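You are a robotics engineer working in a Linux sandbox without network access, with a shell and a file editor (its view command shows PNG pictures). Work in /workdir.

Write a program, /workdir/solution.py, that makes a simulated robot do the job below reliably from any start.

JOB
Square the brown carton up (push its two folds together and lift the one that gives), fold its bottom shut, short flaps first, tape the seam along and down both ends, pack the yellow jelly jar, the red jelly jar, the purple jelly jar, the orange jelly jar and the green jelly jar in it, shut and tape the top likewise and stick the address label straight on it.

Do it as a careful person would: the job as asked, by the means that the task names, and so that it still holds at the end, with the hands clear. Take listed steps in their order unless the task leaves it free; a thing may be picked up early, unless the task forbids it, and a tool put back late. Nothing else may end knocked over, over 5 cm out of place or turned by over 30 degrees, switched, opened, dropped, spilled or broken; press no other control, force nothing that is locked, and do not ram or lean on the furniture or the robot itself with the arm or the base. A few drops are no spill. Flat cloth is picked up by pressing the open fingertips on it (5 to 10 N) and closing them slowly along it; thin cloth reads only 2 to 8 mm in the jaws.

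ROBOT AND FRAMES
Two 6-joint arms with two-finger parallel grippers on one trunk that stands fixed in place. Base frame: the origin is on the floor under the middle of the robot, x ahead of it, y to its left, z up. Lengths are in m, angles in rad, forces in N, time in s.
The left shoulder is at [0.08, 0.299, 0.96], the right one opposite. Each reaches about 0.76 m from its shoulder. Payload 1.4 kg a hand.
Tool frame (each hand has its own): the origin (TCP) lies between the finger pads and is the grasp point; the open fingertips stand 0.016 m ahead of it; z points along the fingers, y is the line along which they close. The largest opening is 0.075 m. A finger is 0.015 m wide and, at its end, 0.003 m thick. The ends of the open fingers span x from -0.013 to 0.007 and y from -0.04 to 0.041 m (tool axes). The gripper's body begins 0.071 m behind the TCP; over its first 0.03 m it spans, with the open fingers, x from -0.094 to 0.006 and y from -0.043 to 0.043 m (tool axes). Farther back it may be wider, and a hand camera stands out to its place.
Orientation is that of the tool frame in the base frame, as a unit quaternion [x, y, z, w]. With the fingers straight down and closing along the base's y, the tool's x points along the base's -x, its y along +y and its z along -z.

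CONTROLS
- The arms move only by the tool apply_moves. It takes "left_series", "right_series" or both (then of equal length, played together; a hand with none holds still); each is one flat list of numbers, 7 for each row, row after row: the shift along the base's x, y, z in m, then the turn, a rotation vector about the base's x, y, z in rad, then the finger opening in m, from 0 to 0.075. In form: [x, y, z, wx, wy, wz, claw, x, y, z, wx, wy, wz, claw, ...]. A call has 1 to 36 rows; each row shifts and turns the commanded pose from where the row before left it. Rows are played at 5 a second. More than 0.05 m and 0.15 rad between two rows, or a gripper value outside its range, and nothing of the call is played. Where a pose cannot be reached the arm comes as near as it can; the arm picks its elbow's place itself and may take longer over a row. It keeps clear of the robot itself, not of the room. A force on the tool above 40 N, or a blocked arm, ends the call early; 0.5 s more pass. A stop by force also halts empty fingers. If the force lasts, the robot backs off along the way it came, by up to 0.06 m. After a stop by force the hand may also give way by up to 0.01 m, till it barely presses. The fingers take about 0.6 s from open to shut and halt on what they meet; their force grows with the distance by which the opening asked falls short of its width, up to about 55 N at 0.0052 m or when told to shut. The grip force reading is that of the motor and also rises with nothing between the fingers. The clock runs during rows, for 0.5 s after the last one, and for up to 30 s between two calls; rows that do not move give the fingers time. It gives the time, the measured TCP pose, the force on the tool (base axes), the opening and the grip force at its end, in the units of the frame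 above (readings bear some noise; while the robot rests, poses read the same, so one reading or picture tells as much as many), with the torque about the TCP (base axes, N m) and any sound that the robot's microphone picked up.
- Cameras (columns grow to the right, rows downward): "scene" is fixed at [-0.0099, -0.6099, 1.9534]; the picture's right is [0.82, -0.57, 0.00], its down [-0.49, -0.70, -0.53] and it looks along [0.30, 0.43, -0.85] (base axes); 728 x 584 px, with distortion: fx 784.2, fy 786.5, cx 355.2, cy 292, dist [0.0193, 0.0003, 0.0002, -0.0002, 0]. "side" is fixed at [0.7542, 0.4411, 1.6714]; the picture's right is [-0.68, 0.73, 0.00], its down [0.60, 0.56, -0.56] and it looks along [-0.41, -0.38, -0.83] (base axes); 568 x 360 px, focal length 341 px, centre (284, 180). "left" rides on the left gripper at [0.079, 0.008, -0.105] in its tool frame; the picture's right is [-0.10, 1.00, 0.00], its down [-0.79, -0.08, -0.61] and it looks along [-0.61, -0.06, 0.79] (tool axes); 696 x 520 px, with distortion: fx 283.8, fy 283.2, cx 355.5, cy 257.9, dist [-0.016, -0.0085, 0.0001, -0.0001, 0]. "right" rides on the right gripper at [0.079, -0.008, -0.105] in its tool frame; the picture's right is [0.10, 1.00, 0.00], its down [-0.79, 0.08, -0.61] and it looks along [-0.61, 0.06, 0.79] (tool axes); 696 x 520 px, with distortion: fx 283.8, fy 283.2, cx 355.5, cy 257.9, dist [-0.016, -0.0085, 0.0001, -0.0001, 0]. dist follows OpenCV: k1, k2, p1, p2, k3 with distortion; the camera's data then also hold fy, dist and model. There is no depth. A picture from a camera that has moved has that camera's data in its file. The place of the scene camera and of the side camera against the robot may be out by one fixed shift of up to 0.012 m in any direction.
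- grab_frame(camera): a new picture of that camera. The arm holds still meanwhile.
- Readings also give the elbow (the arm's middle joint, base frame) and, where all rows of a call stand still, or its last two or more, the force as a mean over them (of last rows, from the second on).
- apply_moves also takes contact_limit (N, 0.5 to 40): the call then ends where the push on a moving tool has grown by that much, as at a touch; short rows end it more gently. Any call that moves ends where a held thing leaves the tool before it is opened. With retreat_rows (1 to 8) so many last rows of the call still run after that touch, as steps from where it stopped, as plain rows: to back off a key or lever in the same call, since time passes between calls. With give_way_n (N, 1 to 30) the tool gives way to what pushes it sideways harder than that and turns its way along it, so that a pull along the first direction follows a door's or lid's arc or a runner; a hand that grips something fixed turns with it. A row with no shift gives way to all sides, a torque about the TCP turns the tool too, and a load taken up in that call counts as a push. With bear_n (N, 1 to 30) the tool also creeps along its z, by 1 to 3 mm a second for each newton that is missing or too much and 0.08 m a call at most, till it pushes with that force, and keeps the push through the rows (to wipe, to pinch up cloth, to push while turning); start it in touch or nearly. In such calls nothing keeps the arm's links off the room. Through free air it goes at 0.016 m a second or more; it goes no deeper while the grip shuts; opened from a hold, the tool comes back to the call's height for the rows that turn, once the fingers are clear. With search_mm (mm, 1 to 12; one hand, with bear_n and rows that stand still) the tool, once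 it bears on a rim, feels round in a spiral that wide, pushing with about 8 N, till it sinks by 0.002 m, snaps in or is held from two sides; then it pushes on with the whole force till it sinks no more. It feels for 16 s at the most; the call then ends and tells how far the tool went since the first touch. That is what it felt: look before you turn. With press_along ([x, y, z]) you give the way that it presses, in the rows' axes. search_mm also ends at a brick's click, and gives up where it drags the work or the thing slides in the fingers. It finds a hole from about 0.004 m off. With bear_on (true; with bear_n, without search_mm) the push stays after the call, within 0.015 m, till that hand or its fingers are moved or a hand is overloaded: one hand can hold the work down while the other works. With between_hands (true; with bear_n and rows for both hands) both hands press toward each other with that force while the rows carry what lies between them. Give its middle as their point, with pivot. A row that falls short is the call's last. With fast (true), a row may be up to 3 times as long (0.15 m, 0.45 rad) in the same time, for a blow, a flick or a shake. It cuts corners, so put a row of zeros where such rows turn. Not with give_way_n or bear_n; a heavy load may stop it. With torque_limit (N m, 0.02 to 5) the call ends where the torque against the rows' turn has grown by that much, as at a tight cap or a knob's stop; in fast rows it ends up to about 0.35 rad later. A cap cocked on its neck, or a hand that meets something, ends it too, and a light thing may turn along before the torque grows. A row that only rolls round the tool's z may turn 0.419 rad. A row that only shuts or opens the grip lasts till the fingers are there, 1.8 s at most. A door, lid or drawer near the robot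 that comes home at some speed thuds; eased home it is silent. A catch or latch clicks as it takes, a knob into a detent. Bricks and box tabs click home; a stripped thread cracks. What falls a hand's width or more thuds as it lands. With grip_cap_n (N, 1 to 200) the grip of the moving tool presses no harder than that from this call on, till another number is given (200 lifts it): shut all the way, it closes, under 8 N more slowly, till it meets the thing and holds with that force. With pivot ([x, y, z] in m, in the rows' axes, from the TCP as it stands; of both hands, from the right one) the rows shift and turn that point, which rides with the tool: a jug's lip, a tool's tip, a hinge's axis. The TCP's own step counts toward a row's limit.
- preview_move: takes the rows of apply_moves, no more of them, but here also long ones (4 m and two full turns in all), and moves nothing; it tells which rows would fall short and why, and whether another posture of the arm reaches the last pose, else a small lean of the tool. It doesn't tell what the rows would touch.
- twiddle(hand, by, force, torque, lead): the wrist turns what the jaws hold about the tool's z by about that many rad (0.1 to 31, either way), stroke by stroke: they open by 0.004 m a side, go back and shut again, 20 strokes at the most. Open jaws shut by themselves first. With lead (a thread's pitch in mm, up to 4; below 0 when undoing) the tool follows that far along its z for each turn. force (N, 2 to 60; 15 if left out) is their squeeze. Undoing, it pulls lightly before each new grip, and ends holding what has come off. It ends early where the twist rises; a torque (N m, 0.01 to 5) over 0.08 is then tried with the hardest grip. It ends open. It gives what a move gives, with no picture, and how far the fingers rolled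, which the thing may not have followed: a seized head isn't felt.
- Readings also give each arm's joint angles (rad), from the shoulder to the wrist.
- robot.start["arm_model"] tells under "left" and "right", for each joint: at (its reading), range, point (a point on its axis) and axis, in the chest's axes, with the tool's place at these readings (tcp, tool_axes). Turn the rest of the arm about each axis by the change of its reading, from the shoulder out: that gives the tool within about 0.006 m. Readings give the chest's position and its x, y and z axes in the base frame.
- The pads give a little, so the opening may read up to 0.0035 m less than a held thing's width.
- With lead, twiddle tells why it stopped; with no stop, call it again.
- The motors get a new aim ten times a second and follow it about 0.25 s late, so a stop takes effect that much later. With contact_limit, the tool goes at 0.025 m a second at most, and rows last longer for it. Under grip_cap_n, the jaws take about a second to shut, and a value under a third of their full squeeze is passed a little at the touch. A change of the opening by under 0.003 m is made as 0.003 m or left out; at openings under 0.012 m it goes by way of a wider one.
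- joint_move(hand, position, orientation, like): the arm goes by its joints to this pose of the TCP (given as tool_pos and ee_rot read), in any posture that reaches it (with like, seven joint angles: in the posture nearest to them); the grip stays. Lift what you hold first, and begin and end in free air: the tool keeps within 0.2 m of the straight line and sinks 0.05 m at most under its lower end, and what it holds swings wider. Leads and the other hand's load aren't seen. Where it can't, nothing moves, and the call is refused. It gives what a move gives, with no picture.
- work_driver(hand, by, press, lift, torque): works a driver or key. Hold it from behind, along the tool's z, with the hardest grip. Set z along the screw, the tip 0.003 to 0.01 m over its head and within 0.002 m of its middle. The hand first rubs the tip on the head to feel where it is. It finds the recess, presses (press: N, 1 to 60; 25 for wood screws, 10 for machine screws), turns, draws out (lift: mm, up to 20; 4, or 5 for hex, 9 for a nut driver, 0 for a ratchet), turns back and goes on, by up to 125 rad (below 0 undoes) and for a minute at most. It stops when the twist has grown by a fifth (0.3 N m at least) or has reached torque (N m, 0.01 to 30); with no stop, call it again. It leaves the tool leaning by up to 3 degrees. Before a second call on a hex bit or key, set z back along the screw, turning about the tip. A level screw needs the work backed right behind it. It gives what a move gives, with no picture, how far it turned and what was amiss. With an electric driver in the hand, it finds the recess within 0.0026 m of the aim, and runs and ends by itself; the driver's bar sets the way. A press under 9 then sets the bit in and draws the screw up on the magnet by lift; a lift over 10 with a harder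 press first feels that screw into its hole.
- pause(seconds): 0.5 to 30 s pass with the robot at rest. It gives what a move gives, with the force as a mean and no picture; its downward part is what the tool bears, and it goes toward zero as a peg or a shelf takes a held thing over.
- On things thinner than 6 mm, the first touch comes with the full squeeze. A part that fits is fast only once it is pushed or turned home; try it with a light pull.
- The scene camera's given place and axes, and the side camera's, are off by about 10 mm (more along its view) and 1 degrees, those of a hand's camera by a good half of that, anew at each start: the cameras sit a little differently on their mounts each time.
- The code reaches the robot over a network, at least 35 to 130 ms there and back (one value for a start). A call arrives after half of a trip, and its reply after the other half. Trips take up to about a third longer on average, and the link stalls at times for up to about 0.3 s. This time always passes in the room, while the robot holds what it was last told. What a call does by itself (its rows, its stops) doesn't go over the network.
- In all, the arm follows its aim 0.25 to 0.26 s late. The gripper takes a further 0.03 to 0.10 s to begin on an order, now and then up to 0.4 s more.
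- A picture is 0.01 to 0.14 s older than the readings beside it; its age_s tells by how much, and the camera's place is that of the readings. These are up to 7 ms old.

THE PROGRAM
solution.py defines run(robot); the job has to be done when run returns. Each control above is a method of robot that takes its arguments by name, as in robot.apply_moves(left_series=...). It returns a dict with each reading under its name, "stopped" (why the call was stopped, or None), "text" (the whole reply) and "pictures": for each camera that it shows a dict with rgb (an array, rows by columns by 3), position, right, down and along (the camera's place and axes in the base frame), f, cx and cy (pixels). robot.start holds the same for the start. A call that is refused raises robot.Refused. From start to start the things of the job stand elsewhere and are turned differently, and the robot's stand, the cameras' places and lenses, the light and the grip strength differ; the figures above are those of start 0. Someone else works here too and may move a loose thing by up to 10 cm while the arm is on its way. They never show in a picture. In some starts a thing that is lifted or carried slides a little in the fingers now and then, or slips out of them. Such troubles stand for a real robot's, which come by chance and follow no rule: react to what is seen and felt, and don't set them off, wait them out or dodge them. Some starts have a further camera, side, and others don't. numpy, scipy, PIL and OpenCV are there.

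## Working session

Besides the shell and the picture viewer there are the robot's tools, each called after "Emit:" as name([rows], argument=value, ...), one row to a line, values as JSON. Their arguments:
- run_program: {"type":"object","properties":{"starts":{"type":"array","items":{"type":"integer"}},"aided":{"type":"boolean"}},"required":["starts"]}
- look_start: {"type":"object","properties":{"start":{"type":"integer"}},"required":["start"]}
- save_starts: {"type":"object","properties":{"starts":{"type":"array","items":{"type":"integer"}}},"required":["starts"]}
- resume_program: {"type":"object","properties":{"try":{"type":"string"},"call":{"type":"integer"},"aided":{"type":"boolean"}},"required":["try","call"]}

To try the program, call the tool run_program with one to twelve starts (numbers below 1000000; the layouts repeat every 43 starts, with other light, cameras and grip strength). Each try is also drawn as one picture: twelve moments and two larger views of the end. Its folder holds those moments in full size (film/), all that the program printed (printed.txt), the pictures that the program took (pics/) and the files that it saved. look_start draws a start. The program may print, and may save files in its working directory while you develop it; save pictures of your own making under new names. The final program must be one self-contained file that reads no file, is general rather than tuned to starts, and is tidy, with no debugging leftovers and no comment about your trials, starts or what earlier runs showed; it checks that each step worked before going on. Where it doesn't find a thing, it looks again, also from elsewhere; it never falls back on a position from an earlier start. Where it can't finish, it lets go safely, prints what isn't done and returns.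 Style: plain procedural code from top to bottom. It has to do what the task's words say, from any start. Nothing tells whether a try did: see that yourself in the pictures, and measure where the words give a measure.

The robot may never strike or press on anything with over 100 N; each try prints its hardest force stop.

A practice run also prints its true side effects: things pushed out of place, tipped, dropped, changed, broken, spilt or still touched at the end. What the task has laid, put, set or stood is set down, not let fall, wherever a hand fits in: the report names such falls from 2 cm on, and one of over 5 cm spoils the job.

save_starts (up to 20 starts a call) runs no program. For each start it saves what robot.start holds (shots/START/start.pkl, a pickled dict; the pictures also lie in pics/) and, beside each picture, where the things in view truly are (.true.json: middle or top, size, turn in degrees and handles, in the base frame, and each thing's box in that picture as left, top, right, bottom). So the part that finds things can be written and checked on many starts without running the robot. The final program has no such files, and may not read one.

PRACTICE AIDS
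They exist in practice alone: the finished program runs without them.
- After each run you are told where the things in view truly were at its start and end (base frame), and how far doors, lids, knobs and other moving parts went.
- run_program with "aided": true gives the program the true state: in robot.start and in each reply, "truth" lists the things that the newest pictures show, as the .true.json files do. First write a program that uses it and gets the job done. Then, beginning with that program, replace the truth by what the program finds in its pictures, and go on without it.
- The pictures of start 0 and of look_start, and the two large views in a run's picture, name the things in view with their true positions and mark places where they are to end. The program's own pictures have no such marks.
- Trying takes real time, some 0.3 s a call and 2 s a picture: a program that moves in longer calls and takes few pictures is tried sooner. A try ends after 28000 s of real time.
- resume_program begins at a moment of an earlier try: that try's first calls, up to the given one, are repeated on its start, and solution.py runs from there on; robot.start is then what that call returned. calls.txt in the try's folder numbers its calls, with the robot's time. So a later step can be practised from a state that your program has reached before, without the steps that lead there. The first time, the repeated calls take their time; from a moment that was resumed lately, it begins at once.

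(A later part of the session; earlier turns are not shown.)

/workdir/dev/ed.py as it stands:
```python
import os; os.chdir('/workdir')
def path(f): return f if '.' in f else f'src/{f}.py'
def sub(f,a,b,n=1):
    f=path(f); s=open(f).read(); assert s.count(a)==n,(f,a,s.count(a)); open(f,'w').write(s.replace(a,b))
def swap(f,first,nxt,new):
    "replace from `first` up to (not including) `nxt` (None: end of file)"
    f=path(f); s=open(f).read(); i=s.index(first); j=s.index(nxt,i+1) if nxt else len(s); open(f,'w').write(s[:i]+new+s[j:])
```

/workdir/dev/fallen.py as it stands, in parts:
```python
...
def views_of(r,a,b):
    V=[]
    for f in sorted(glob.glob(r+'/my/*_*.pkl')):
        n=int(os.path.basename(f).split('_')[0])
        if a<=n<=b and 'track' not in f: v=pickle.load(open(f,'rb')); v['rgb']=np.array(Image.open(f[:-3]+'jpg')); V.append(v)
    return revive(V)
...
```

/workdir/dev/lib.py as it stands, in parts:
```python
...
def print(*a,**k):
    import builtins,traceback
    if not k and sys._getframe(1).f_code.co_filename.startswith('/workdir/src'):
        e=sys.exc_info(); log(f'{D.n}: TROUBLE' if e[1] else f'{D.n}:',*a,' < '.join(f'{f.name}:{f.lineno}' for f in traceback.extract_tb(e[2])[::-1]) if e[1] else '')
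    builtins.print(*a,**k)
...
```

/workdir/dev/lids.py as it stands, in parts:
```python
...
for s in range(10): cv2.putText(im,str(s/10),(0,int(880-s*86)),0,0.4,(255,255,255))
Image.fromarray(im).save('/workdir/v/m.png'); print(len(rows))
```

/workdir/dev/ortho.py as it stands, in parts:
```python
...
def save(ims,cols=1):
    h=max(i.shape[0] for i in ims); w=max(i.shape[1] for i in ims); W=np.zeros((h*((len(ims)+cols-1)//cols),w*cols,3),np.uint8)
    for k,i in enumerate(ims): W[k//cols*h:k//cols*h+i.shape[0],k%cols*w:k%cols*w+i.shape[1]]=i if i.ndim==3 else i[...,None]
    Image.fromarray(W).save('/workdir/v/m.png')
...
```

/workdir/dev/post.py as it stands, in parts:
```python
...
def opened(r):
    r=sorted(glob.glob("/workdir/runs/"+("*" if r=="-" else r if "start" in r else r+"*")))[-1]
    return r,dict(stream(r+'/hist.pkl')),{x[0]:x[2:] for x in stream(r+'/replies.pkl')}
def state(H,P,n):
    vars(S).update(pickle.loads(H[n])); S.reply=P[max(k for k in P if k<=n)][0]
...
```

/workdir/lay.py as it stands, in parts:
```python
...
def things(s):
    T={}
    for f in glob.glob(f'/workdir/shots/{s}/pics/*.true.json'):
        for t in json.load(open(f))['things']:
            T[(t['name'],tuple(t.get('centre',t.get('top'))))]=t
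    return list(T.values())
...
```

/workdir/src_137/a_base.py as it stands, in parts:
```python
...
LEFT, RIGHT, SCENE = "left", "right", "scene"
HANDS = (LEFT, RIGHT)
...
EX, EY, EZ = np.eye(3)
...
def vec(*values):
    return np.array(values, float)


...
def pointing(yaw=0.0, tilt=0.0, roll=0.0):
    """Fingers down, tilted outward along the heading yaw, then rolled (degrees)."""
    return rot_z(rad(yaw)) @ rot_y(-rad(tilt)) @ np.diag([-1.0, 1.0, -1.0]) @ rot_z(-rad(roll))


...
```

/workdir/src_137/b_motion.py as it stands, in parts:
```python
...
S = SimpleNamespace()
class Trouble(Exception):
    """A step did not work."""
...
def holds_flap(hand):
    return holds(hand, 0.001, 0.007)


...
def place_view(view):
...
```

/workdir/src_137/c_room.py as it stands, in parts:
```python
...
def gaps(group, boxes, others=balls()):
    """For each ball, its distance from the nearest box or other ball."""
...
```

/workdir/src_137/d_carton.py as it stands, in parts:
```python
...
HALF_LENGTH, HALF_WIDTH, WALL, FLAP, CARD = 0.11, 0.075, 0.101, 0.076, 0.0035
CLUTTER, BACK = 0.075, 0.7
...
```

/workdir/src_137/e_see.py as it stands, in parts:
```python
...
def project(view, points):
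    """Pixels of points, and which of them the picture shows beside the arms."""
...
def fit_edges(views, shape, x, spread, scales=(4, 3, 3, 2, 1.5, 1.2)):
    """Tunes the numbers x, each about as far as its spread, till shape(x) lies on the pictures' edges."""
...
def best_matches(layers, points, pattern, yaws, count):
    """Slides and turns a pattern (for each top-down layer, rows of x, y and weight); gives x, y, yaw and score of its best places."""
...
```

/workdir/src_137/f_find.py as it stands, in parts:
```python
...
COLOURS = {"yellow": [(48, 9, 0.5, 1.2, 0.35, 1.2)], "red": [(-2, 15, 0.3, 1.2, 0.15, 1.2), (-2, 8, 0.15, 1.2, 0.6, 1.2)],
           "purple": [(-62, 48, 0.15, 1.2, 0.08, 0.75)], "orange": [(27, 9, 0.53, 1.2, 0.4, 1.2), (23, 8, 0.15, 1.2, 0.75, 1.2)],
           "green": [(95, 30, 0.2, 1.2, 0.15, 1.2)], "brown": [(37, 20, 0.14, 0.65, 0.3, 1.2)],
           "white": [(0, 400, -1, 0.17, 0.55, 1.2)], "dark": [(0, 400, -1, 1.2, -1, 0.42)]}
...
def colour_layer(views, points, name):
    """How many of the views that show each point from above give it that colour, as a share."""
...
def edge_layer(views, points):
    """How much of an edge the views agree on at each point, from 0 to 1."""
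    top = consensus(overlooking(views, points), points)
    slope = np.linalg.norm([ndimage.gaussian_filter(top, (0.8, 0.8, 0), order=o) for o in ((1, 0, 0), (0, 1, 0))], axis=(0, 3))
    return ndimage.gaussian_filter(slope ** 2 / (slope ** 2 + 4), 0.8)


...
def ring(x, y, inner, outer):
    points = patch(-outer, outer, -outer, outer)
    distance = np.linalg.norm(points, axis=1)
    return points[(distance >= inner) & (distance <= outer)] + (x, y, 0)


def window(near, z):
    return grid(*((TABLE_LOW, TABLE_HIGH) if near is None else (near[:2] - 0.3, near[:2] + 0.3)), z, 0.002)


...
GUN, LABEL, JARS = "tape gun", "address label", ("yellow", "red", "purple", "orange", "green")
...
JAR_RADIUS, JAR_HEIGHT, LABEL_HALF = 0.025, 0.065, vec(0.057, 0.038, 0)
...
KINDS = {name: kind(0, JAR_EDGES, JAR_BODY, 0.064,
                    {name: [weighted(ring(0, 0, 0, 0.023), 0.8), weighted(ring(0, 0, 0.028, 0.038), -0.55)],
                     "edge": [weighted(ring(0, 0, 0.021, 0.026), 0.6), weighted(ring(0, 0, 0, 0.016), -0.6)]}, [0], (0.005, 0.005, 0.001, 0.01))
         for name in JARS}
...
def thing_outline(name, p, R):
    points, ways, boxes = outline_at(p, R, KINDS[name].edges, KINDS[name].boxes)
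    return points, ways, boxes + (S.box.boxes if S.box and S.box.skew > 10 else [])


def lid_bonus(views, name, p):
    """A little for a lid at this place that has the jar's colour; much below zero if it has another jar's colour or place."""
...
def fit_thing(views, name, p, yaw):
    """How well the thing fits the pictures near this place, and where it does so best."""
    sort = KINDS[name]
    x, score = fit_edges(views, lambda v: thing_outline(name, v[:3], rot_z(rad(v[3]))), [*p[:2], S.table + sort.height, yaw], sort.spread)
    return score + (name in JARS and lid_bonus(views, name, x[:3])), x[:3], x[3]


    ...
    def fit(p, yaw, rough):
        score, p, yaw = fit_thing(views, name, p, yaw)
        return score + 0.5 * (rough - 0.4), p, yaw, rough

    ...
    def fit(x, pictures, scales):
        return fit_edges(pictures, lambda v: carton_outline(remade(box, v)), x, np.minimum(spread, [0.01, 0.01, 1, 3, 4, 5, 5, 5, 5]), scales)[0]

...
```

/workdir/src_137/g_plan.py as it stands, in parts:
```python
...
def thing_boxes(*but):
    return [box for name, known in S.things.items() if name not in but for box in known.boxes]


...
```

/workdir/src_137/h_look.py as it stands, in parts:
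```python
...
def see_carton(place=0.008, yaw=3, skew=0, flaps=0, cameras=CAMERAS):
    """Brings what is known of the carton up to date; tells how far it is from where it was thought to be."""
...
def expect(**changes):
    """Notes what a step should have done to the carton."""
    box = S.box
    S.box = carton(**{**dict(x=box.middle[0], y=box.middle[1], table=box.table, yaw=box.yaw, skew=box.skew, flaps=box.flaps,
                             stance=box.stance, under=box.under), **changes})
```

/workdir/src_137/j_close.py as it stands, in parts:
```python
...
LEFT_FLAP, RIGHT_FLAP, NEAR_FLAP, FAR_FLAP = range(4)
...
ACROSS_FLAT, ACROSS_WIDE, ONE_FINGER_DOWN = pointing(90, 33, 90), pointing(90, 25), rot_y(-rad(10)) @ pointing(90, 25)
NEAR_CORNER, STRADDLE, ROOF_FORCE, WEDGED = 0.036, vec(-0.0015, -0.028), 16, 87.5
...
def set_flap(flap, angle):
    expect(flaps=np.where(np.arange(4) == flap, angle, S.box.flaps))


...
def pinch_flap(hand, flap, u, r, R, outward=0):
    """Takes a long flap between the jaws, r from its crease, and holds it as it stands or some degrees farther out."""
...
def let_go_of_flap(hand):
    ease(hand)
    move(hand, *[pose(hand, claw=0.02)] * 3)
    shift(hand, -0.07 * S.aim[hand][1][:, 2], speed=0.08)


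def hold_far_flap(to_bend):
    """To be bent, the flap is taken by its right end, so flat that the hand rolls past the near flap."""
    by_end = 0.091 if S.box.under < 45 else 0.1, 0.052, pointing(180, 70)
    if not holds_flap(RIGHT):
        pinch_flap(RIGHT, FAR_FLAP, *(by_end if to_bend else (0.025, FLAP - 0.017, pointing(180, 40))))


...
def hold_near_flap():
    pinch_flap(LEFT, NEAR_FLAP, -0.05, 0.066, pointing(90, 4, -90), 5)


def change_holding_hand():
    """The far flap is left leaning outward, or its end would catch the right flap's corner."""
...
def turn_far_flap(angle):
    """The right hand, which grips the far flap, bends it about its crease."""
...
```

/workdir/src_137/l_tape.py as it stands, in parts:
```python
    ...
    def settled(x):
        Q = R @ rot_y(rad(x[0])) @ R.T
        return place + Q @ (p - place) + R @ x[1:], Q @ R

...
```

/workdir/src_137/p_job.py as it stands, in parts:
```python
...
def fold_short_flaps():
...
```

```bash
cd /workdir && cat > /tmp/e1.py <<'EOF'
import sys; sys.path.insert(0,'dev')
from ed import sub
sub('j_close', "(0.06, HALF_WIDTH - NEAR_CORNER, ACROSS_FLAT)", "(0.054, HALF_WIDTH - NEAR_CORNER, ACROSS_FLAT)")
sub('j_close', """        if holds_flap(hand):
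            return
        let_go_of_flap(hand)""", """        if holds_flap(hand):
            return set_flap(flap, angle)
        let_go_of_flap(hand)""")
sub('j_close', '''    """To be bent, the flap is taken by its right end, so flat that the hand rolls past the near flap."""
    by_end = 0.091 if S.box.under < 45 else 0.1, 0.052, pointing(180, 70)
    if not holds_flap(RIGHT):
        pinch_flap(RIGHT, FAR_FLAP, *(by_end if to_bend else (0.025, FLAP - 0.017, pointing(180, 40))))
''', '''    """To be bent, it is taken by its right end, so flat that the hand rolls past the near flap; else it is kept off the short flaps."""
    by_end = 0.091 if S.box.under < 45 else 0.1, 0.052, pointing(180, 70)
    by_edge = 0.025, FLAP - 0.017, pointing(180, 40), np.clip(S.box.flaps[FAR_FLAP] + 5, 0, 10) * (S.box.under > 45)
    if not holds_flap(RIGHT):
        pinch_flap(RIGHT, FAR_FLAP, *(by_end if to_bend else by_edge))
''')
sub('j_close', """    see_carton(0.008, 3, 2, (8, 3, 3, 3))
""", """    see_carton(0.008, 3, 3, (15, 3, 3, 3))
    if S.box.flaps[LEFT_FLAP] < 28 or S.box.skew < 75:
        raise Trouble("the left flap was not bent")
""")
sub('j_close', '''def change_holding_hand():
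    """The far flap is left leaning outward, or its end would catch the right flap's corner."""
    hold_near_flap()
    if S.box.flaps[FAR_FLAP] > -3:
        turn_far_flap(-14 - 0.8 * max(S.box.flaps[FAR_FLAP], 0))
        set_flap(FAR_FLAP, -3)
''', '''def change_holding_hand(lean):
    """The far flap, which had this lean, is left leaning outward, or its end would catch the right flap's corner."""
    hold_near_flap()
    turn_far_flap(min(lean, -14 - 0.8 * max(lean, 0)))
    set_flap(FAR_FLAP, min(lean, -3))
''')
sub('j_close', "(0.002 * (S.box.under < 45) + (0, 0.002, -0.002)[S.attempt % 3], 0)", "(0.001 * (S.box.under < 45) + (0, -0.0015, 0.0015)[S.attempt % 3], 0)")
sub('p_job', """def fold_short_flaps():
    hold_far_flap(False)
""", """def fold_short_flaps():
    lean = S.box.flaps[FAR_FLAP]
    hold_far_flap(False)
""")
sub('p_job', "    change_holding_hand()\n", "    change_holding_hand(lean)\n")
sub('p_job', """        expect(flaps=S.bent * (0.7, 0.7, 0.5, 0.5))
    see_carton(0.015, 6, 8 * (S.box.skew > 10), vec(14, 14, 10, 10) * loose)
""", """        expect(flaps=S.bent * (0.55, 0.55, 0.5, 0.5))
    see_carton(0.015, 6, 8 * (S.box.skew > 10), (10 + S.bent * (0.11, 0.11, 0.02, 0.02)) * loose)
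""")
sub('l_tape', """    fits = [fit_edges(views, lambda x: thing_outline(GUN, *settled(x)), [a, 0, 0, 0], [3, 0.004, 0.002, 0.002]) for a in range(-9, 10, 3)]
    x, score = max(fits, key=lambda fit: fit[1] - 0.0003 * fit[0][0] ** 2)
""", """    fits = [fit_edges(views, lambda x: thing_outline(GUN, *settled(x)), [a, 0, 0, 0], [3, 0.004, 0.002, 0.002]) for a in range(-9, 10, 3)]
    x, score = max(((x, score - 0.0004 * x[0] ** 2) for x, score in fits), key=lambda fit: fit[1])
""")
EOF
python3 /tmp/e1.py; cat dev/lib.py | head -150; ls runs/137_start243/my | head -40
```

```text
# dev harness: production parts + logging, resume, cached calibration
import inspect,glob,os,json,pickle,sys,hashlib,time
for _f in sorted(glob.glob('/workdir/src/*.py')): exec(compile(open(_f).read(),_f,'exec'))
from PIL import Image
np.set_printoptions(precision=3,suppress=True,linewidth=200)
L,R_=LEFT,RIGHT
class D: n=0; hist={}; tag=''; quiet=False
def log(*a):
    with open('log.txt','a') as f: print(*a,file=f)
def truth(name): return [t for t in S.reply.get('truth',[]) if t['name']==name]
def t2m(p): return S.t2m[0]@vec(*p)+S.t2m[1]
def tsum():
    o={''.join(w[0] for w in t['name'].split()[2:4]):t['now'] for t in S.reply.get('truth',[]) if 'now' in t}
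    return ' '.join(f'{k}{v:.0f}' for k,v in sorted(o.items()) if k not in('bw','lw') and (abs(v)>2 or k=='rw'))
def cerr(b):
    "model minus truth: middle (mm, carton axes), yaw, skew, true tilt"
    t=truth('brown carton')
    if not t or not hasattr(S,'t2m') or 'centre' not in t[0]: return None
    c=t2m(t[0]['centre']); k=min((6,9),key=lambda k:np.linalg.norm(b.boxes[k][0]-c))
    w={x['name'].split()[2]:x['now'] for x in S.reply['truth'] if x['name'].endswith(' wall')}
    sk=w.get('right',w.get('left',180-w.get('back',180-b.skew))); sk=sk if k==6 and (b.skew-90)*(sk-90)>-50 or b.skew<60 else 180-sk if b.under>45 else sk
    dy=(b.yaw-t[0]['yaw']-np.degrees(rotvec(S.t2m[0])[2])+90)%180-90; A=rot_z(-rad(dy))@b.axes
    mid=c+(1 if k==6 else -1)*A@vec(HALF_WIDTH*np.cos(rad(sk)),HALF_WIDTH*np.sin(rad(sk))+CARD/2,0)+A[:,2]*WALL/2
    return np.r_[(b.middle-mid)@b.axes*1000,dy,b.skew-sk,t[0]['tilt']]
def terr(b):
    e=cerr(b)
    return '' if e is None else f"err{e[:3].round().astype(int)} y{e[3]:.1f} s{e[4]:.0f} t{e[5]:.0f}".replace('[ ','[')
def herr(name,p,R):
    "model minus truth (mm, thing axes)"
    if not hasattr(S,'t2m'): return ''
    f=lambda x:str((x*1000).round().astype(int)).replace('[ ','[')
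    if name==GUN:
        t=truth('red tape gun')
        if not t or 'handles' not in t[0]: return ''
        a,b=(vec(-.1383,.0499,0)-(t2m(t[0]['centre'])-p)@R),(vec(-.232,.033,0)-(t2m(t[0]['handles'][0])-p)@R)
        return 'h'+f(b)+'r'+f(b+(a-b)*2.5)
    t=truth('address label' if name==LABEL else 'jelly jar'); c=p+R@vec(0,0,0.0325*(name!=LABEL))
    return f(min(((c-t2m(x['centre']))@R for x in t if 'centre' in x),key=np.linalg.norm,default=0*EZ))
def snap():
    D.hist[D.n]=pickle.dumps({k:v for k,v in vars(S).items() if k not in('robot','reply','views','points','doubt')})
    with open('hist.pkl','ab') as f: pickle.dump((D.n,D.hist[D.n]),f)
_call,_play,_look=call,play,look
def call(name,**a):
    if name=='grab_frame' and S.swaying: call('pause',seconds=0.5)
    snap(); r=_call(name,**a); D.n+=1
    if r.get('stopped'): log(f'#{D.n}',name,str(r['stopped'])[:150])
    if name=='grab_frame':
        p=r['pictures'][a['camera']]; os.makedirs('my',exist_ok=True); Image.fromarray(p['rgb']).save(f"my/{D.n:03d}_{a['camera']}.jpg",quality=93,subsampling=0)
    return r
def show(hs,tag=''):
    r=S.reply; out=f"#{D.n} [{r['time_s']:.0f}] {tag} "
    for h in hs:
        p,R=where(h); c,Rc=S.aim[h][:2]
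        out+=f"{h[0].upper()}{p} e{((p-c)*1000).round().astype(int)} r{np.degrees(np.linalg.norm(rotvec(R@Rc.T))):.0f} F{np.round(force(h)).astype(int)} o{opening(h)*1000:.0f} g{r[h+'_gripper_force']:.0f} "
    if r['stopped']: out+=' STOP '+str(r['stopped'])[:80]
    for k in r:
        if 'reach' in k or 'leant' in k or 'sound' in k or 'hear' in k: out+=f' {k[:60] if 'leant' in k else k[:24]}:{str(r[k])[:90]}'
    log(' '.join(out.split()).replace('[ ','['))
def caller(): return [f.function for f in inspect.stack(0)[2:] if f.function not in('move','move_both','push_with','shift','steer','<listcomp>')][0][:12]
def play(rows):
    try: _play(rows)
    finally:
        pickle.dump((D.n,S.command,{k:v for k,v in S.reply.items() if k!='pictures'},caller()),open('replies.pkl','ab'))
        if not D.quiet or S.reply['stopped'] or any('reach' in k or 'leant' in k for k in S.reply): show(rows,caller())
def note(*a): log(f'{D.n}:',' '.join(' '.join(str(x.round(1) if isinstance(x,np.ndarray) and abs(x).max()>1 else x) for x in a).split()).replace('np.float64',''))
def look(hand,picture=None):
    v=_look(hand,picture)
    v['file']=os.path.abspath(f'my/{D.n:03d}_{hand}')
    if picture is None: pickle.dump({k:x for k,x in v.items() if k not in('rgb','smooth','free')},open(f"my/{D.n:03d}_{hand}.pkl",'wb'))
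    return v
grab=look
def revive(V):
    S.held=getattr(S,'held',{h:balls() for h in HANDS})
    for i,v in enumerate(V):
        v['smooth']=cv2.GaussianBlur(v['rgb'].astype(np.float32),(0,0),0.7); v.setdefault('claw',0.075)
        if 'other arm' in v: v['arms']=v['other arm']
        if 'arms' not in v:
            o=V[i^1] if len(V)==20 else None; v['arms']=arm_balls(o['hand'],o['joints']+S.errors[o['hand']][:6],0.075) if o else balls()
        v['free']=free_pixels(v)
    return V
def lean(V): return [{k:x for k,x in v.items() if k not in('smooth','free')} for v in V]
_follow=follow_carton
def follow_carton(views,box,*spread):
    t0=time.time(); b,sc=_follow(views,box,*spread)
    pickle.dump(([v['file'] for v in views],box,spread,b,S.reply.get('truth',[]),getattr(S,'t2m',None)),open(f'my/{D.n:03d}_track.pkl','wb'))
    note(f'see {sc:.2f} ({b.middle[0]:.3f},{b.middle[1]:.3f}) t{(b.table-S.table)*1000:.0f} y{b.yaw:.0f} s{b.skew:.0f}',b.flaps.round().astype(int),'|',terr(b),tsum())
    return b,sc
_calibrate=calibrate
def calibrate():
    f=S.cache
    if os.path.exists(f) and type(S.robot).__name__=='Fake':
        e,_,_,V=pickle.load(open(f,'rb')); S.errors.update(e); S.aim={h:(*where(h),WIDE,NO_PUSH) for h in HANDS}; return revive(V)
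    return _calibrate()
def init(robot,src=None,n=None):
    begin(robot); D.n=0; D.hist={}; D.quiet=True
    if src:
        src=glob.glob(f'/workdir/runs/{src}*')[0]; f=open(src+'/hist.pkl','rb')
        try:
            while 1: k,v=pickle.load(f); D.hist[k]=v
        except EOFError: pass
        with open('hist.pkl','wb') as g:
            for k in D.hist:
                if k<n: pickle.dump((k,D.hist[k]),g)
        vars(S).update(pickle.loads(D.hist[n])); S.trim={h:v.copy() for h,v in S.trim.items()}; D.n=n; S.grip=getattr(S,'grip',{h:None for h in HANDS}); return
    fresh(robot); survey()
def fresh(robot):
    key=hashlib.md5(repr([robot.start['left_tool_pos'],robot.start['right_tool_pos'],robot.start['pictures']['left']['f']]).encode()).hexdigest()[:8]
    S.cache=f'/workdir/cache/{key}.pkl'; log(os.getcwd(),key)
_survey=survey
def survey():
    T0=S.robot.start.get('truth',[]); n0=note; sc=[]; globals()['note']=lambda *a:sc.append(a[1])
    try: _survey()
    finally: globals()['note']=n0; note('survey',*sc,np.degrees(S.errors[LEFT][:6]).round().astype(int),np.degrees(S.errors[RIGHT][:6]).round().astype(int))
    P=np.array([t['centre'] for t in T0 if t['name'] in('jelly jar','address label') and 'centre' in t])
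    if len(P)>2:
        M=np.array([t.p+EZ*0.032*(n!=LABEL) for n,t in S.things.items() if n!=GUN]); Q=M[cdist(P,M).argmin(1)]
        a,b=P-P.mean(0),Q-Q.mean(0); A=rot_z(np.arctan2(np.cross(a,b)[:,2].sum(),(a*b)[:,:2].sum())); S.t2m=(A,Q.mean(0)-A@P.mean(0)); note('t2m resid',(np.linalg.norm(P@A.T+S.t2m[1]-Q,axis=1)*1000).round())
STEPS[0]=(STEPS[0][0],survey)
def print(*a,**k):
    import builtins,traceback
    if not k and sys._getframe(1).f_code.co_filename.startswith('/workdir/src'):
        e=sys.exc_info(); log(f'{D.n}: TROUBLE' if e[1] else f'{D.n}:',*a,' < '.join(f'{f.name}:{f.lineno}' for f in traceback.extract_tb(e[2])[::-1]) if e[1] else '')
    builtins.print(*a,**k)
def job(robot,first=0,last=99):
    if first==0: begin(robot); D.n=0; D.hist={}; D.quiet=True; fresh(robot)
    for k,(title,*step) in list(enumerate(STEPS))[first:last]: note('STEP',k,title,round(S.reply['time_s']),round(time.time()-T00)); persist(*step)
    note('ALL DONE')
T00=time.time()
def tip(p,R,off=(0,0,0.016)): return np.array(p)-R@np.array(off)
T=0.7345
def main(f):
    def run(robot):
        try: f(robot)
        except BaseException:
            import traceback; e=sys.exc_info(); log('FAIL',repr(e[1])[:300],' < '.join(f'{f.name}:{f.lineno}' for f in traceback.extract_tb(e[2])[::-1]))
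        finally: snap(); log('end',D.n,round(S.reply['time_s']))
    return run
def why(hand,ws,boxes=(),others=balls()):
    "per waypoint: reserve(joint) and least gaps in mm (ball index)"
    o=[]
    for w in ws:
        q,st=motor_angles(hand,*w[:2]); m=np.minimum(q-JOINT_LOW,JOINT_HIGH-q); g=pose_balls(hand,w); s=f'r{reserve(hand,*w[:2]):.2f}j{m.argmin() if m.min()<8*st else "S"}'
        for n,a in (('T',([slab(S.table)],balls())),('R',(ROBOT_BOXES,balls())),('B',(boxes,balls())),('O',([],others))):
            d=gaps(g,*a)
            if d.min()<0.02: k=(d/np.minimum(0.4*g[:,3],0.01)).argmin(); s+=f' {n}{d[k]*1000:.0f}#{k}'
        o.append(s)
    return ' | '.join(o)
003_left.jpg
003_left.pkl
004_right.jpg
004_right.pkl
007_left.jpg
007_left.pkl
008_right.jpg
008_right.pkl
011_left.jpg
011_left.pkl
012_right.jpg
012_right.pkl
015_left.jpg
015_left.pkl
016_right.jpg
016_right.pkl
019_left.jpg
019_left.pkl
020_right.jpg
020_right.pkl
023_left.jpg
023_left.pkl
024_right.jpg
024_right.pkl
027_left.jpg
027_left.pkl
028_right.jpg
028_right.pkl
031_left.jpg
031_left.pkl
032_right.jpg
032_right.pkl
035_left.jpg
035_left.pkl
036_right.jpg
036_right.pkl
039_left.jpg
039_left.pkl
042_left.jpg
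042_left.pkl
```

```bash
cd /workdir && cat src/g_plan.py src/i_open.py src/k_carry.py
```

```text
# ---------------------------------------------------------------- choosing poses

def frame(middle, axes):
    return SimpleNamespace(middle=middle, axes=axes)


def on(base, tip, R, claw=0.0, push=(0, 0, 0)):
    """A waypoint in a frame such as the carton's: the fingertips' place, the hand's axes, its opening and its push."""
    R = base.axes @ R
    return base.middle + base.axes @ tip - R @ TIP, R, claw, np.r_[base.axes @ push, 0, 0, 0]


def tip_in(base, hand):
    p, R = where(hand)
    return (p + R @ TIP - base.middle) @ base.axes


def backed(waypoint, by):
    p, R, claw, _ = waypoint
    return p - by * R[:, 2], R, claw, NO_PUSH


def thing_boxes(*but):
    return [box for name, known in S.things.items() if name not in but for box in known.boxes]


def edge_balls(*cartons):
    edges = np.vstack([box_edges(box.boxes)[0] for box in cartons])
    return np.c_[edges, np.zeros(len(edges))]


def room_for(group):
    """The least gap between these balls and the things on the table."""
    near = [box for box in thing_boxes() if cdist([box[0]], group[:, :3]).min() < np.linalg.norm(box[2]) + 0.05]
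    return gaps(group, near).min()


def room_on_way(frames):
    """The least room that the carton has when it is carried through these frames."""
    shape = placed(edge_balls(S.box), -S.box.middle @ S.box.axes, S.box.axes.T)
    return room_for(np.vstack([placed(shape, base.middle, base.axes) for base in frames]))


def spare(hand, waypoints, boxes=(), others=balls(), back=0.0):
    """How well the arm fits at these poses, and on the way in from that far back: 1 is amply, below 0 not at all."""
    least = min(min(reserve(hand, *w[:2]) for w in waypoints) / 0.12, 1)
    if least < 0:
        return least - 10
    group = np.array([pose_balls(hand, w) for w in [*waypoints, backed(waypoints[0], back)]])
    room = gaps(group, [*boxes, *ROBOT_BOXES, slab(S.table - 0.005), slab(S.table + 0.3, BACK + 0.03)], others)
    return min(least, (room / np.minimum(0.4 * group[..., 3], 0.01)).min())


def choose(options, worth, enough=0.8):
    """The first option that is good enough, or else the best one, with its worth."""
    best = (None, -np.inf)
    for option in options:
        value = worth(option)
        if value > best[1]:
            best = (option, value)
        if value >= enough:
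            break
    return best


# ---------------------------------------------------------------- squaring the carton up
# The lying carton's level frame: origin on the table at the near end of the right wall's lower crease, x into the carton, y to the left.

TABLE_EDGE = 0.335
LIP, PIN, PUSHER, FOLD_ARC, OVERBEND, SPRUNG_BACK = -FLAP, 0.09, -0.0635, 0.145, 110, 43
WORKING_PLACES = [(0.42, 0.025, -118), (0.412, 0.015, -117), (0.405, 0.005, -115), (0.4, -0.005, -113)]
SQUARING_PLACES = [(0.395, -0.02, -110), (0.39, -0.035, -107)]
# Standing the carton up: the shares of the way, of a detour and of the tilt, and the gap under it.
SWING = [(0, 0, 1, 0.003), (0.1, 0.5, 0.85, 0.03), (0.4, 1, 0.55, 0.035), (0.8, 1, 0.2, 0.035), (1, 1, 0, 0.03), (1, 0, 0, 0.012), (1, 0, 0, -0.001)]


def ground(box):
    axes = rot_z(rad(box.yaw + 90))
    return frame(vec(*box.boxes[6][0][:2], box.table) - axes @ vec(WALL / 2, HALF_LENGTH, 0), axes)


def lying(floor, skew):
    middle = floor.middle + floor.axes[:, 1] * (HALF_LENGTH - HALF_WIDTH * np.cos(rad(skew)))
    return carton(*middle[:2], floor.middle[2], yaw_of(floor.axes) - 90, skew, [0] * 4, LYING, 0)


FLAT_SHAPE, OPENING_SHAPE = (edge_balls(*[lying(frame(0 * EZ, np.eye(3)), skew) for skew in skews]) for skews in ([2], [2, 90, OVERBEND]))


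def pin_pose(floor, tilt, inside, z, push=(0, 0, 0)):
    return on(floor, (LIP + inside, PIN, z), pointing(0, tilt, -90), 0.0, push)


def fold_pose(floor, R, angle, push=(0, 0, 0), off=0.0):
    a = rad(angle)
    return on(floor, (PUSHER, -0.011 - off - FOLD_ARC * np.cos(a), max(0.007, FOLD_ARC * np.sin(a) - 0.003)), R, 0.0, push)


def opening_hands(floor):
    """The left hand's tilt and the right hand's axes for opening the carton there, and how well all of it fits."""
    boxes, free = thing_boxes(), room_for(placed(OPENING_SHAPE, floor.middle, floor.axes)) / 0.01
    if free < -0.8:
        return None, None, free - 5
    tilt, left = choose((36, 44), lambda t: spare(LEFT, [pin_pose(floor, t, 0, 0.004)], boxes))
    if left < -0.8:
        return None, None, left - 5
    pinning = pose_balls(LEFT, pin_pose(floor, tilt, 0, 0.004))
    R, right = choose([pointing(h, t, -90) for h, t in ((95, 40), (105, 36), (115, 36), (80, 36), (100, 28))], lambda R: min(
        spare(RIGHT, [fold_pose(floor, R, 0, off=0.02), fold_pose(floor, R, 0), fold_pose(floor, R, 60)], boxes, pinning),
        spare(RIGHT, [fold_pose(floor, R, OVERBEND)], boxes, pinning - (0, 0, 0, 0.012))))
    return tilt, R, min(free, left, right, flap_grip(lying(floor, SPRUNG_BACK))[1] if right > -0.8 else right)


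EARLY, DETOURS = np.vstack([0 * EZ, CORNERS[1:-1]]), (0, 0.05, -0.05, 0.1, -0.1)


def way_to_room():
    """The flat carton's level frames on the way to the nearest place where there is room to open it; none if it lies there."""
    def moved(by):
        Q = rot_z(by[2] * rad(500))
        return frame(middle + by * (1, 1, 0) + Q @ (start.middle - middle), Q @ start.axes)

    def way(by, detours, ample):
        ways = [[moved(by * s + s * (1 - s) * detour) for s in (0.2, 0.4, 0.6, 0.8, 1)] for detour in detours]
        return choose(ways, lambda floors: room_for(np.vstack([placed(FLAT_SHAPE, f.middle, f.axes) for f in floors[:-1]])), ample)

    def worth(by):
        floor = moved(by)
        on_table = min((floor.middle + floor.axes @ (LIP, y, 0))[0] + slack - TABLE_EDGE for y, slack in ((PIN, 0), (-0.15, 0.04)))
        value = on_table / 0.01 + 0.8 + (not by.any())
        value = min(value, opening_hands(floor)[2] + 0.3 * (not by.any())) if value > -0.8 else value - 5
        tried.append((value, by))
        return value - 20 * (value > -0.8 and way(by, by * EARLY, enough)[1] < enough)

    start, middle, enough, tried = ground(S.box), S.box.middle * (1, 1, 0), min(0.003, room_for(edge_balls(S.box)) - 0.002), []
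    options = [0.02 * vec(x, y, a) for x in range(-6, 7) for y in range(-6, 10) for a in range(-4, 5)]
    by, value = choose(sorted(options, key=np.linalg.norm), worth)
    if value < 0.5:
        finer = [near + 0.007 * d for _, near in sorted(tried, key=lambda t: -t[0])[:12] for d in (*CORNERS, *np.eye(3), *-np.eye(3))]
        by, value = choose([by, *finer], worth)
    note("slide", by * (1, 1, 500), round(value, 2))
    if not by.any() or value <= -0.8:
        return []
    detours = [*(by * EARLY), *(vec(x * by[0], y, a) for x in (0, 1, -1) for y in DETOURS for a in DETOURS)]
    floors, room = way(by, detours, 0.015)
    note("way", round(room, 3), round(way(by, by * EARLY, enough)[1], 3))
    return [start, *floors]


def slide_carton(floors):
    """Slides the flat carton under a fingertip of each hand, unless it has been moved meanwhile; it stops where the carton sticks."""
    def hands(floor, up, push=0, coming_from=None):
        waypoints = {}
        for hand, y in ((LEFT, 0.16), (RIGHT, -0.08)):
            tip = vec(-0.02, y, 0.011 + up)
            came = tip - (coming_from.middle + coming_from.axes @ tip - floor.middle) @ floor.axes if coming_from else 0 * EZ
            drag = 0.5 * came / max(np.linalg.norm(came), 0.005)
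            waypoints[hand] = on(floor, tip, pointing(-25 * SIDE[hand], 18, -60 * SIDE[hand]), 0.0, push * (drag - EZ))
        return waypoints

    for hand, waypoint in hands(floors[0], 0.035).items():
        travel(hand, waypoint)
    if see_carton(0.006, 2) > 0.02:
        return
    together(hands(floors[0], -0.002), hands(floors[0], 0, 4), speed=0.06)
    for last, floor in zip(floors, floors[1:]):
        together(*[hands(floor, 0, 4, last)] * 2, speed=0.06)
        note("leg", *[(miss(h)[:2] * 1000).round() for h in HANDS], [force(h)[2].round() for h in HANDS])
        if max(map(off_aim, HANDS)) > 0.02:
            break
    else:
        together(hands(floor, 0, 4), speed=0.06)
        settle(*HANDS, within=0.003, most=3)
    ease(*HANDS)
    together(hands(floor, 0.05), speed=0.1)
    S.box = lying(floor, 2)
    if see_carton(0.012, 4) > 0.02:
        see_things(GUN, LABEL)


def pin_lip(floor, tilt):
    """Sets the left fingertips on the strip of the lower layer that stands out from under the upper one; tells if they are on it."""
    move(LEFT, pin_pose(floor, tilt, 0.02, 0.022), pin_pose(floor, tilt, 0.02, 0.012, (0, 0, -4)), speed=0.04)
    top = tip_in(floor, LEFT)[2]
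    move(LEFT, pin_pose(floor, tilt, 0.02, top + 0.01), pin_pose(floor, tilt, -0.008, top + 0.01), pin_pose(floor, tilt, -0.008, top - 0.004), speed=0.06)
    settle(LEFT, within=0.001)
    move(LEFT, pin_pose(floor, tilt, 0.003, top - 0.004), pin_pose(floor, tilt, 0.009, top - 0.01), speed=0.015)
    push_with(LEFT, floor.axes @ (1, 0, -6))
    note("lip", top * 1000, tip_in(floor, LEFT) * 1000)
    return 0.005 < top - tip_in(floor, LEFT)[2] < 0.0092


def open_carton():
    """Holds the lower layer down and pushes the right fold up and over, so that the creases keep the carton open."""
    floor = ground(S.box)
    tilt, R, fit = opening_hands(floor)
    if fit < -0.8:
        raise Trouble("there is no room to open the carton")
    travel(LEFT, pin_pose(floor, tilt, -0.01, 0.045))
    travel(RIGHT, backed(fold_pose(floor, R, 0, off=0.015), 0.05))
    moved = see_carton(0.004, 1)
    S.table, floor = S.box.table, ground(S.box)
    if moved < 0.015 and pin_lip(floor, tilt):
        push_with(LEFT, floor.axes @ (3, 0, -20))
        see_carton(0.004, 1)
        floor = ground(S.box)
        move(RIGHT, fold_pose(floor, R, 0, off=0.005), speed=0.08)
        settle(RIGHT)
        move(RIGHT, fold_pose(floor, R, 0, off=-0.011), speed=0.02)
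        move_both({RIGHT: [fold_pose(floor, R, 0, (0, 8, -1))], LEFT: [pose(LEFT, push=floor.axes @ (3, -4, -20))]})
        move(RIGHT, *[fold_pose(floor, R, a, (0, 8, 0)) for a in (6, 12, 20, 30, 40)], speed=0.04)
        note("fold", tip_in(floor, RIGHT) * 1000, force(RIGHT), tsum())
        move(RIGHT, *[fold_pose(floor, R, a, (0, f, 0)) for a, f in ((50, 7), (65, 5), (80, 5), (95, 5), (OVERBEND, 5))], speed=0.08)
        note("fold", tip_in(floor, RIGHT) * 1000, force(RIGHT), tsum())
        move(RIGHT, *[fold_pose(floor, R, a, (0, f, 0)) for a, f in ((100, 2), (85, 0), (70, 0), (50, 0))], fold_pose(floor, R, 45, off=0.05), speed=0.1)
    ease(LEFT)
    move(LEFT, pin_pose(floor, tilt, -0.02, 0.025), pin_pose(floor, tilt, -0.04, 0.06), speed=0.06)
    rest(LEFT)
    views = [look(camera) for camera in CAMERAS]
    S.box, _ = max((follow_carton(views, lying(floor, skew), 0.01, 3, spread, 2) for skew, spread in ((SPRUNG_BACK, 8), (2, 0))), key=lambda fit: fit[1])


def open_up():
    for _ in range(4):
        for _ in range(3):
            floors = way_to_room()
            if not floors:
                break
            slide_carton(floors)
        open_carton()
        if S.box.skew > 25:
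            return
    raise Trouble("the carton does not open")


def flap_pose(base, skew, u, tilt, droop=0, claw=0.05):
    """The right hand on the long flap at +w, its jaws turned out of the flap's plane by droop."""
    place = vec(HALF_WIDTH * np.cos(rad(skew)) + u, HALF_WIDTH * np.sin(rad(skew)) + CARD / 2, FLAP - 0.017)
    return base.middle + base.axes @ place, base.axes @ rot_x(-rad(droop)) @ pointing(180, tilt), claw, NO_PUSH


def flap_grip(box):
    """The grip on the lying carton's upper flap as (place along it, tilt, droop), and how well it fits."""
    return choose([(0.025, tilt, droop) for droop in (12, 20, 30) for tilt in (40, 30, 50)],
                  lambda grip: spare(RIGHT, [flap_pose(box, box.skew, *grip)], thing_boxes(), back=0.05))


def aloft(box, over, yaw, pitch, gap):
    """The carton's frame, tipped by pitch from standing, with its body over a place and its lowest corner by gap above the table."""
    corners = (np.vstack([m + (CORNERS * half) @ A.T for m, A, half in box.boxes]) - box.middle) @ box.axes
    axes = rot_z(rad(yaw)) @ rot_x(rad(pitch))
    return frame(vec(*(over + axes[:, 2] * WALL / 2)[:2], S.table + gap - (corners @ axes[2]).min()), axes)


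def check_flap(hand):
    if not holds_flap(hand):
        raise Trouble(f"the {hand} hand has no hold of its flap")


def upright(place, skew=90):
    """The standing carton with its far wall where that of the squared carton at this place is."""
    middle = vec(*place[:2], 0) + rot_z(rad(place[2])) @ (HALF_WIDTH * vec(-np.cos(rad(skew)), 1 - np.sin(rad(skew)), 0))
    return carton(*middle[:2], S.table, place[2], skew, [0] * 4, STANDING, 90)


def working_place(skew):
    """The middle and the yaw that let both hands work on the standing carton, and leave room for it as long as it is askew."""
    place, _ = choose(WORKING_PLACES + SQUARING_PLACES * int(skew < 70), lambda at: min(
        room_for(edge_balls(upright(at))), 0.008 + room_for(edge_balls(upright(at, skew))) if skew < 70 else 1), 0.02)
    return upright(place, skew).middle * (1, 1, 0), place[2]


def stand_up():
    """Takes the lying carton by its upper flap, swings it under the hand and sets it down on its far end; the hand keeps hold."""
    def swing(aside):
        return [aloft(box, body(box) + share * (goal - body(box)) + away * aside, box.yaw + share * (yaw - box.yaw), pitch * (90 - droop), gap)
                for share, away, pitch, gap in SWING]

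    grip, _ = flap_grip(S.box)
    travel(RIGHT, backed(flap_pose(S.box, S.box.skew, *grip), 0.05))
    see_carton(0.004, 1, 2, 2, (RIGHT, SCENE))
    box, (u, tilt, droop), relaxed = S.box, grip, min(S.box.skew + 6, 90)
    goal, yaw = working_place(relaxed)
    note("place", *goal[:2], yaw)
    move(RIGHT, flap_pose(box, box.skew, *grip), speed=0.08)
    shift(RIGHT, 0.008 * EZ, speed=0.02, claw=0.0)
    shift(RIGHT, 0.012 * EZ, speed=0.03)
    check_flap(RIGHT)
    steps, _ = choose([swing(aside * vec(-0.4, -1, 0)) for aside in (0, 0.02, 0.04, 0.06)], lambda steps: room_on_way(steps[1:5]), 0.025)
    note("swing", _)
    path = [flap_pose(step, box.skew, u, tilt, claw=0.0) for step in steps]
    move(RIGHT, *path[:-1], speed=0.1)
    settle(RIGHT)
    move(RIGHT, path[-1], speed=0.03)
    check_flap(RIGHT)
    expect(x=goal[0], y=goal[1], yaw=yaw, stance=STANDING, skew=relaxed)
    see_carton(0.008, 3, 8 if box.skew < 70 else 3, 4)


# ---------------------------------------------------------------- carrying things

GUN_NOSE = balls((-0.035, 0.02, 0, 0.028), (0, 0, 0.015, 0.013), (0, 0, -0.015, 0.013), (-0.005, 0.045, 0, 0.026))
GUN_BALLS = np.vstack([GUN_NOSE, balls(*[(x, 0.0335, 0, 0.017) for x in (-0.275, -0.25, -0.225, -0.2, -0.175)]),
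                       np.c_[circle(ROLL, 0.028, 6)[0], [0.028] * 6]])
BODIES = {GUN: (GUN_BALLS, 3.7, vec(-0.114, 0.044, 0)), LABEL: (balls(), 0.0, 0 * EZ),
          **{name: (balls((0, 0, 0.024, 0.025), (0, 0, 0.042, 0.025)), 1.2, 0.03 * EZ) for name in JARS},
          **{FALLEN[name]: (balls((-0.009, 0, 0, 0.025), (0.009, 0, 0, 0.025)), 1.2, 0 * EZ) for name in JARS}}


def hold(hand, name, p, R):
    """Notes how a thing lies in the hand."""
    place, axes = where(hand)
    S.grip[hand] = grip = SimpleNamespace(name=name, p=(p - place) @ axes, R=axes.T @ R)
    shape, weight, middle = BODIES[name]
    S.held[hand], S.load[hand] = placed(shape, grip.p, grip.R), (weight, grip.p + grip.R @ middle)
    S.things.pop(name, None)


def unhold(hand):
    S.grip[hand], S.held[hand], S.load[hand] = None, balls(), NO_LOAD


def held_pose(hand):
    p, R = where(hand)
    return p + R @ S.grip[hand].p, R @ S.grip[hand].R


def bring(hand, p, R, push=0 * EZ):
    """The waypoint that puts the held thing at this pose, where it pushes with its origin."""
    axes = R @ S.grip[hand].R.T
    place = p - axes @ S.grip[hand].p
    return place, axes, S.aim[hand][2], np.r_[push, np.cross(p - place - axes @ TIP, push)]


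def called(name):
    return name + " jar" * (name not in (GUN, LABEL))


def seek(name):
    """Looks for a thing all over the table, and stands it up if it is a jar that has fallen over."""
    forms = [name, FALLEN[name]] if name in JARS else [name]
    for form in forms:
        S.things.pop(form, None)
    views = look_around()
    found = {form: find_thing(views, form) for form in forms}
    form = max(forms, key=lambda f: found[f].score if found[f] else 0)
    if not found[form]:
        raise Trouble(f"the {called(name)} is not to be seen")
    S.things[form] = found[form]
    if form != name:
        right_jar(name)


def see_things(*names):
    """Brings their places up to date from the last pictures, where those show them."""
    for name in names:
        old = S.things.pop(name)
        S.things[name] = find_thing(S.views, name, old) or old


def see_thing(name, hand):
    """Looks at a thing from close by; tells if it is where it was thought to be."""
    old = S.things.pop(name)
    found = find_thing([look(hand), look(SCENE)], name, old)
    if not found:
        seek(name)
        return False
    S.things[name] = found
    note("thing", name, herr(name, found.p, found.R))
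    return np.linalg.norm(found.p - old.p) + 0.15 * np.linalg.norm(rotvec(found.R @ old.R.T)) < 0.015


def has_moved(name, hand):
    old = S.things[name].p
    score, p, _ = fit_thing([look(hand), look(SCENE)], name, old, 0)
    note("close", name, round(score, 2), (p - old) * 1000)
    return score < 0.4 or np.linalg.norm((p - old)[:2]) > 0.01


def approach(hand, name, grip_on, back):
    """Brings the open hand before a thing, which may have been moved meanwhile, and gives the pose for gripping it."""
    if name not in S.things:
        seek(name)
    for _ in range(4):
        travel(hand, backed(grip_on(S.things[name]), back))
        if see_thing(name, hand):
            S.taken_from[name], goal = S.things[name], grip_on(S.things[name])
            if np.linalg.norm(rotvec(goal[1] @ S.aim[hand][1].T)) > 0.25:
                travel(hand, backed(goal, back))
            return goal
    raise Trouble(f"the {called(name)} does not keep its place")


def close(hand):
    move(hand, *[pose(hand, claw=0.0)] * 3)


def set_down(hand, p, R, claw):
    """Lowers the held thing till it stands, and opens the hand."""
    move(hand, bring(hand, p + 0.012 * EZ, R), speed=0.08)
    settle(hand, within=0.002, most=4)
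    move(hand, bring(hand, p - 0.002 * EZ, R), speed=0.03)
    note("down", miss(hand)[:3] * 1000, force(hand), herr(S.grip[hand].name, *held_pose(hand)))
    S.things[S.grip[hand].name] = thing(S.grip[hand].name, p, R)
    unhold(hand)
    move(hand, *[S.aim[hand]] * 2, *[pose(hand, claw=claw)] * 3)
```

```bash
cd /workdir && cat dev/fallen.py | head -40; head -12 runs/137_start243/log.txt | cut -c1-260
```

```text
"fallen.py RUN from to name : finder on saved pictures"
import sys; sys.path.insert(0,'/workdir/dev')
from post import *
def views_of(r,a,b):
    V=[]
    for f in sorted(glob.glob(r+'/my/*_*.pkl')):
        n=int(os.path.basename(f).split('_')[0])
        if a<=n<=b and 'track' not in f: v=pickle.load(open(f,'rb')); v['rgb']=np.array(Image.open(f[:-3]+'jpg')); V.append(v)
    return revive(V)
if __name__=='__main__':
    import lib; lib.note=lambda *a:print(*a,end=' | ')
    r,H,P=opened(sys.argv[1]); a,b=int(sys.argv[2]),int(sys.argv[3]); state(H,P,b); name=sys.argv[4]; V=views_of(r,a,b)
    for form in (name,FALLEN[name]):
        t=time.time(); f=find_thing(V,form); print(len(V),f and (f.p.round(3),round(yaw_of(f.R))),'%.1fs'%(time.time()-t))
    print([(t2m(t['centre']).round(3),t['yaw'],{k:v for k,v in t.items() if k not in('name','centre','yaw','box','size')}) for t in S.reply['truth'] if t['name']=='jelly jar' and t['tilt']>45])
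/workdir/runs/137_start243 96eca34f
0: STEP 0 finding the things 0 0
116: survey 0.72 0.96 0.95 1.12 0.99 1.14 0.24 0.99 0.29 [-2 0 0 0 0 -4] [-2 0 0 4 1 -3]
116: TROUBLE survey: not found: yellow jar survey:1215 < survey:2822 < persist:2599
126: see 0.69 (0.430,-0.101) t-2 y-91 s2 [0 0 0 0] | rw2
166: survey 0.58 0.75 [-2 0 0 0 0 -5] [-2 0 0 4 1 -4]
166: t2m resid [2. 1. 1. 2. 2. 1.]
166: STEP 1 squaring the carton up 236 404
166: park purple left 0 [0.47 0.41 0.735] 0.9032895340621461
170: purple 0.85 0.6
170: thing purple [1 -1 -1]
175: close purple 0.66 [ 0.531 -0.341 -0.077]
```

```bash
cd /workdir && cat > /tmp/y.py <<'EOF'
import sys; sys.path.insert(0,'/workdir/dev')
from fallen import *
import lib; lib.note=lambda *a:print(*a,end=' | ')
r,H,P=opened('137_start243'); state(H,P,100)
V=[place_view(v) for v in views_of(r,0,40) if v['hand'] in HANDS]
p=vec(0.677,0.011,S.table)
print(len(V),[ (k,t.p.round(3)) for k,t in S.things.items()])
print('fit',fit_thing(V,'yellow',p,0), lid_bonus(V,'yellow',p))
print({jar: round(float(colour_layer(V, (p + ring(0, 0, 0, 0.018) + JAR_HEIGHT * EZ)[None], jar).mean()),2) for jar in JARS})
tiles=[]
for v in V:
    px,sh=project(v,(p+0.05*EZ)[None]); 
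    if sh[0]:
        im=v['rgb'].copy(); pts,_=project(v,thing_outline('yellow',p,np.eye(3))[0][:24])
        x,y=px[0].astype(int); im=cv2.copyMakeBorder(im,40,40,40,40,cv2.BORDER_CONSTANT)
        tiles.append(cv2.resize(im[y:y+80,x:x+80],(200,200),interpolation=cv2.INTER_CUBIC))
print(len(tiles))
while len(tiles)%6: tiles.append(tiles[0]*0)
Image.fromarray(np.vstack([np.hstack(tiles[i:i+6]) for i in range(0,len(tiles),6)])).save('/workdir/v/m.png')
points = window(None, S.table + 0.064); sort=KINDS['yellow']
layers = [colour_layer(V, points, what) if what in COLOURS else edge_layer(V, points) for what in sort.patterns]
vacant = gaps(np.dstack([points[..., :2], points[..., 2] * 0 + S.table + 0.03, points[..., 2] * 0]), thing_boxes('yellow')) > 0.004
print(best_matches([layer * vacant * (points[..., 0] < BACK + 0.05) for layer in layers], points, [np.vstack(rows) for rows in sort.patterns.values()], sort.yaws, 30).round(3))
EOF
python3 /tmp/y.py
```

```text
19 [('tape gun', array([ 0.655, -0.458,  0.766])), ('address label', array([0.583, 0.187, 0.809])), ('green', array([ 0.423, -0.551,  0.737])), ('purple', array([0.504, 0.259, 0.736])), ('red', array([0.422, 0.334, 0.736])), ('orange', array([ 0.554, -0.586,  0.737]))]
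fit (np.float64(0.711626419783425), array([ 0.664, -0.007,  0.735]), np.float64(-5.37948324261514e-09)) -0.0061009598131251805
{'yellow': 0.03, 'red': 0.0, 'purple': 0.0, 'orange': 0.07, 'green': 0.0}
6
[[ 0.654 -0.458  0.     0.499]
 [ 0.476 -0.436  0.     0.399]
 [ 0.376 -0.444  0.     0.342]
 [ 0.472 -0.722  0.     0.322]
 [ 0.46  -0.438  0.     0.299]
 [ 0.656  0.136  0.     0.286]
 [ 0.716  0.694  0.     0.285]
 [ 0.418  0.322  0.     0.282]
 [ 0.542 -0.58   0.     0.278]
 [ 0.414 -0.44   0.     0.272]
 [ 0.654  0.002  0.     0.272]
 [ 0.39  -0.442  0.     0.271]
 [ 0.56   0.138  0.     0.268]
 [ 0.56  -0.576  0.     0.267]
 [ 0.724 -0.104  0.     0.264]
 [ 0.41   0.336  0.     0.264]
 [ 0.416 -0.54   0.     0.264]
 [ 0.512  0.27   0.     0.263]
 [ 0.612  0.628  0.     0.258]
 [ 0.658  0.234  0.     0.257]
 [ 0.494  0.252  0.     0.256]
 [ 0.56  -0.598  0.     0.255]
 [ 0.56   0.236  0.     0.254]
 [ 0.63   0.018  0.     0.253]
 [ 0.434 -0.544  0.     0.252]
 [ 0.498  0.27   0.     0.251]
 [ 0.508 -0.392  0.     0.25 ]
 [ 0.708 -0.3    0.     0.241]
 [ 0.568 -0.442  0.     0.236]
 [ 0.418  0.676  0.     0.23 ]]
```

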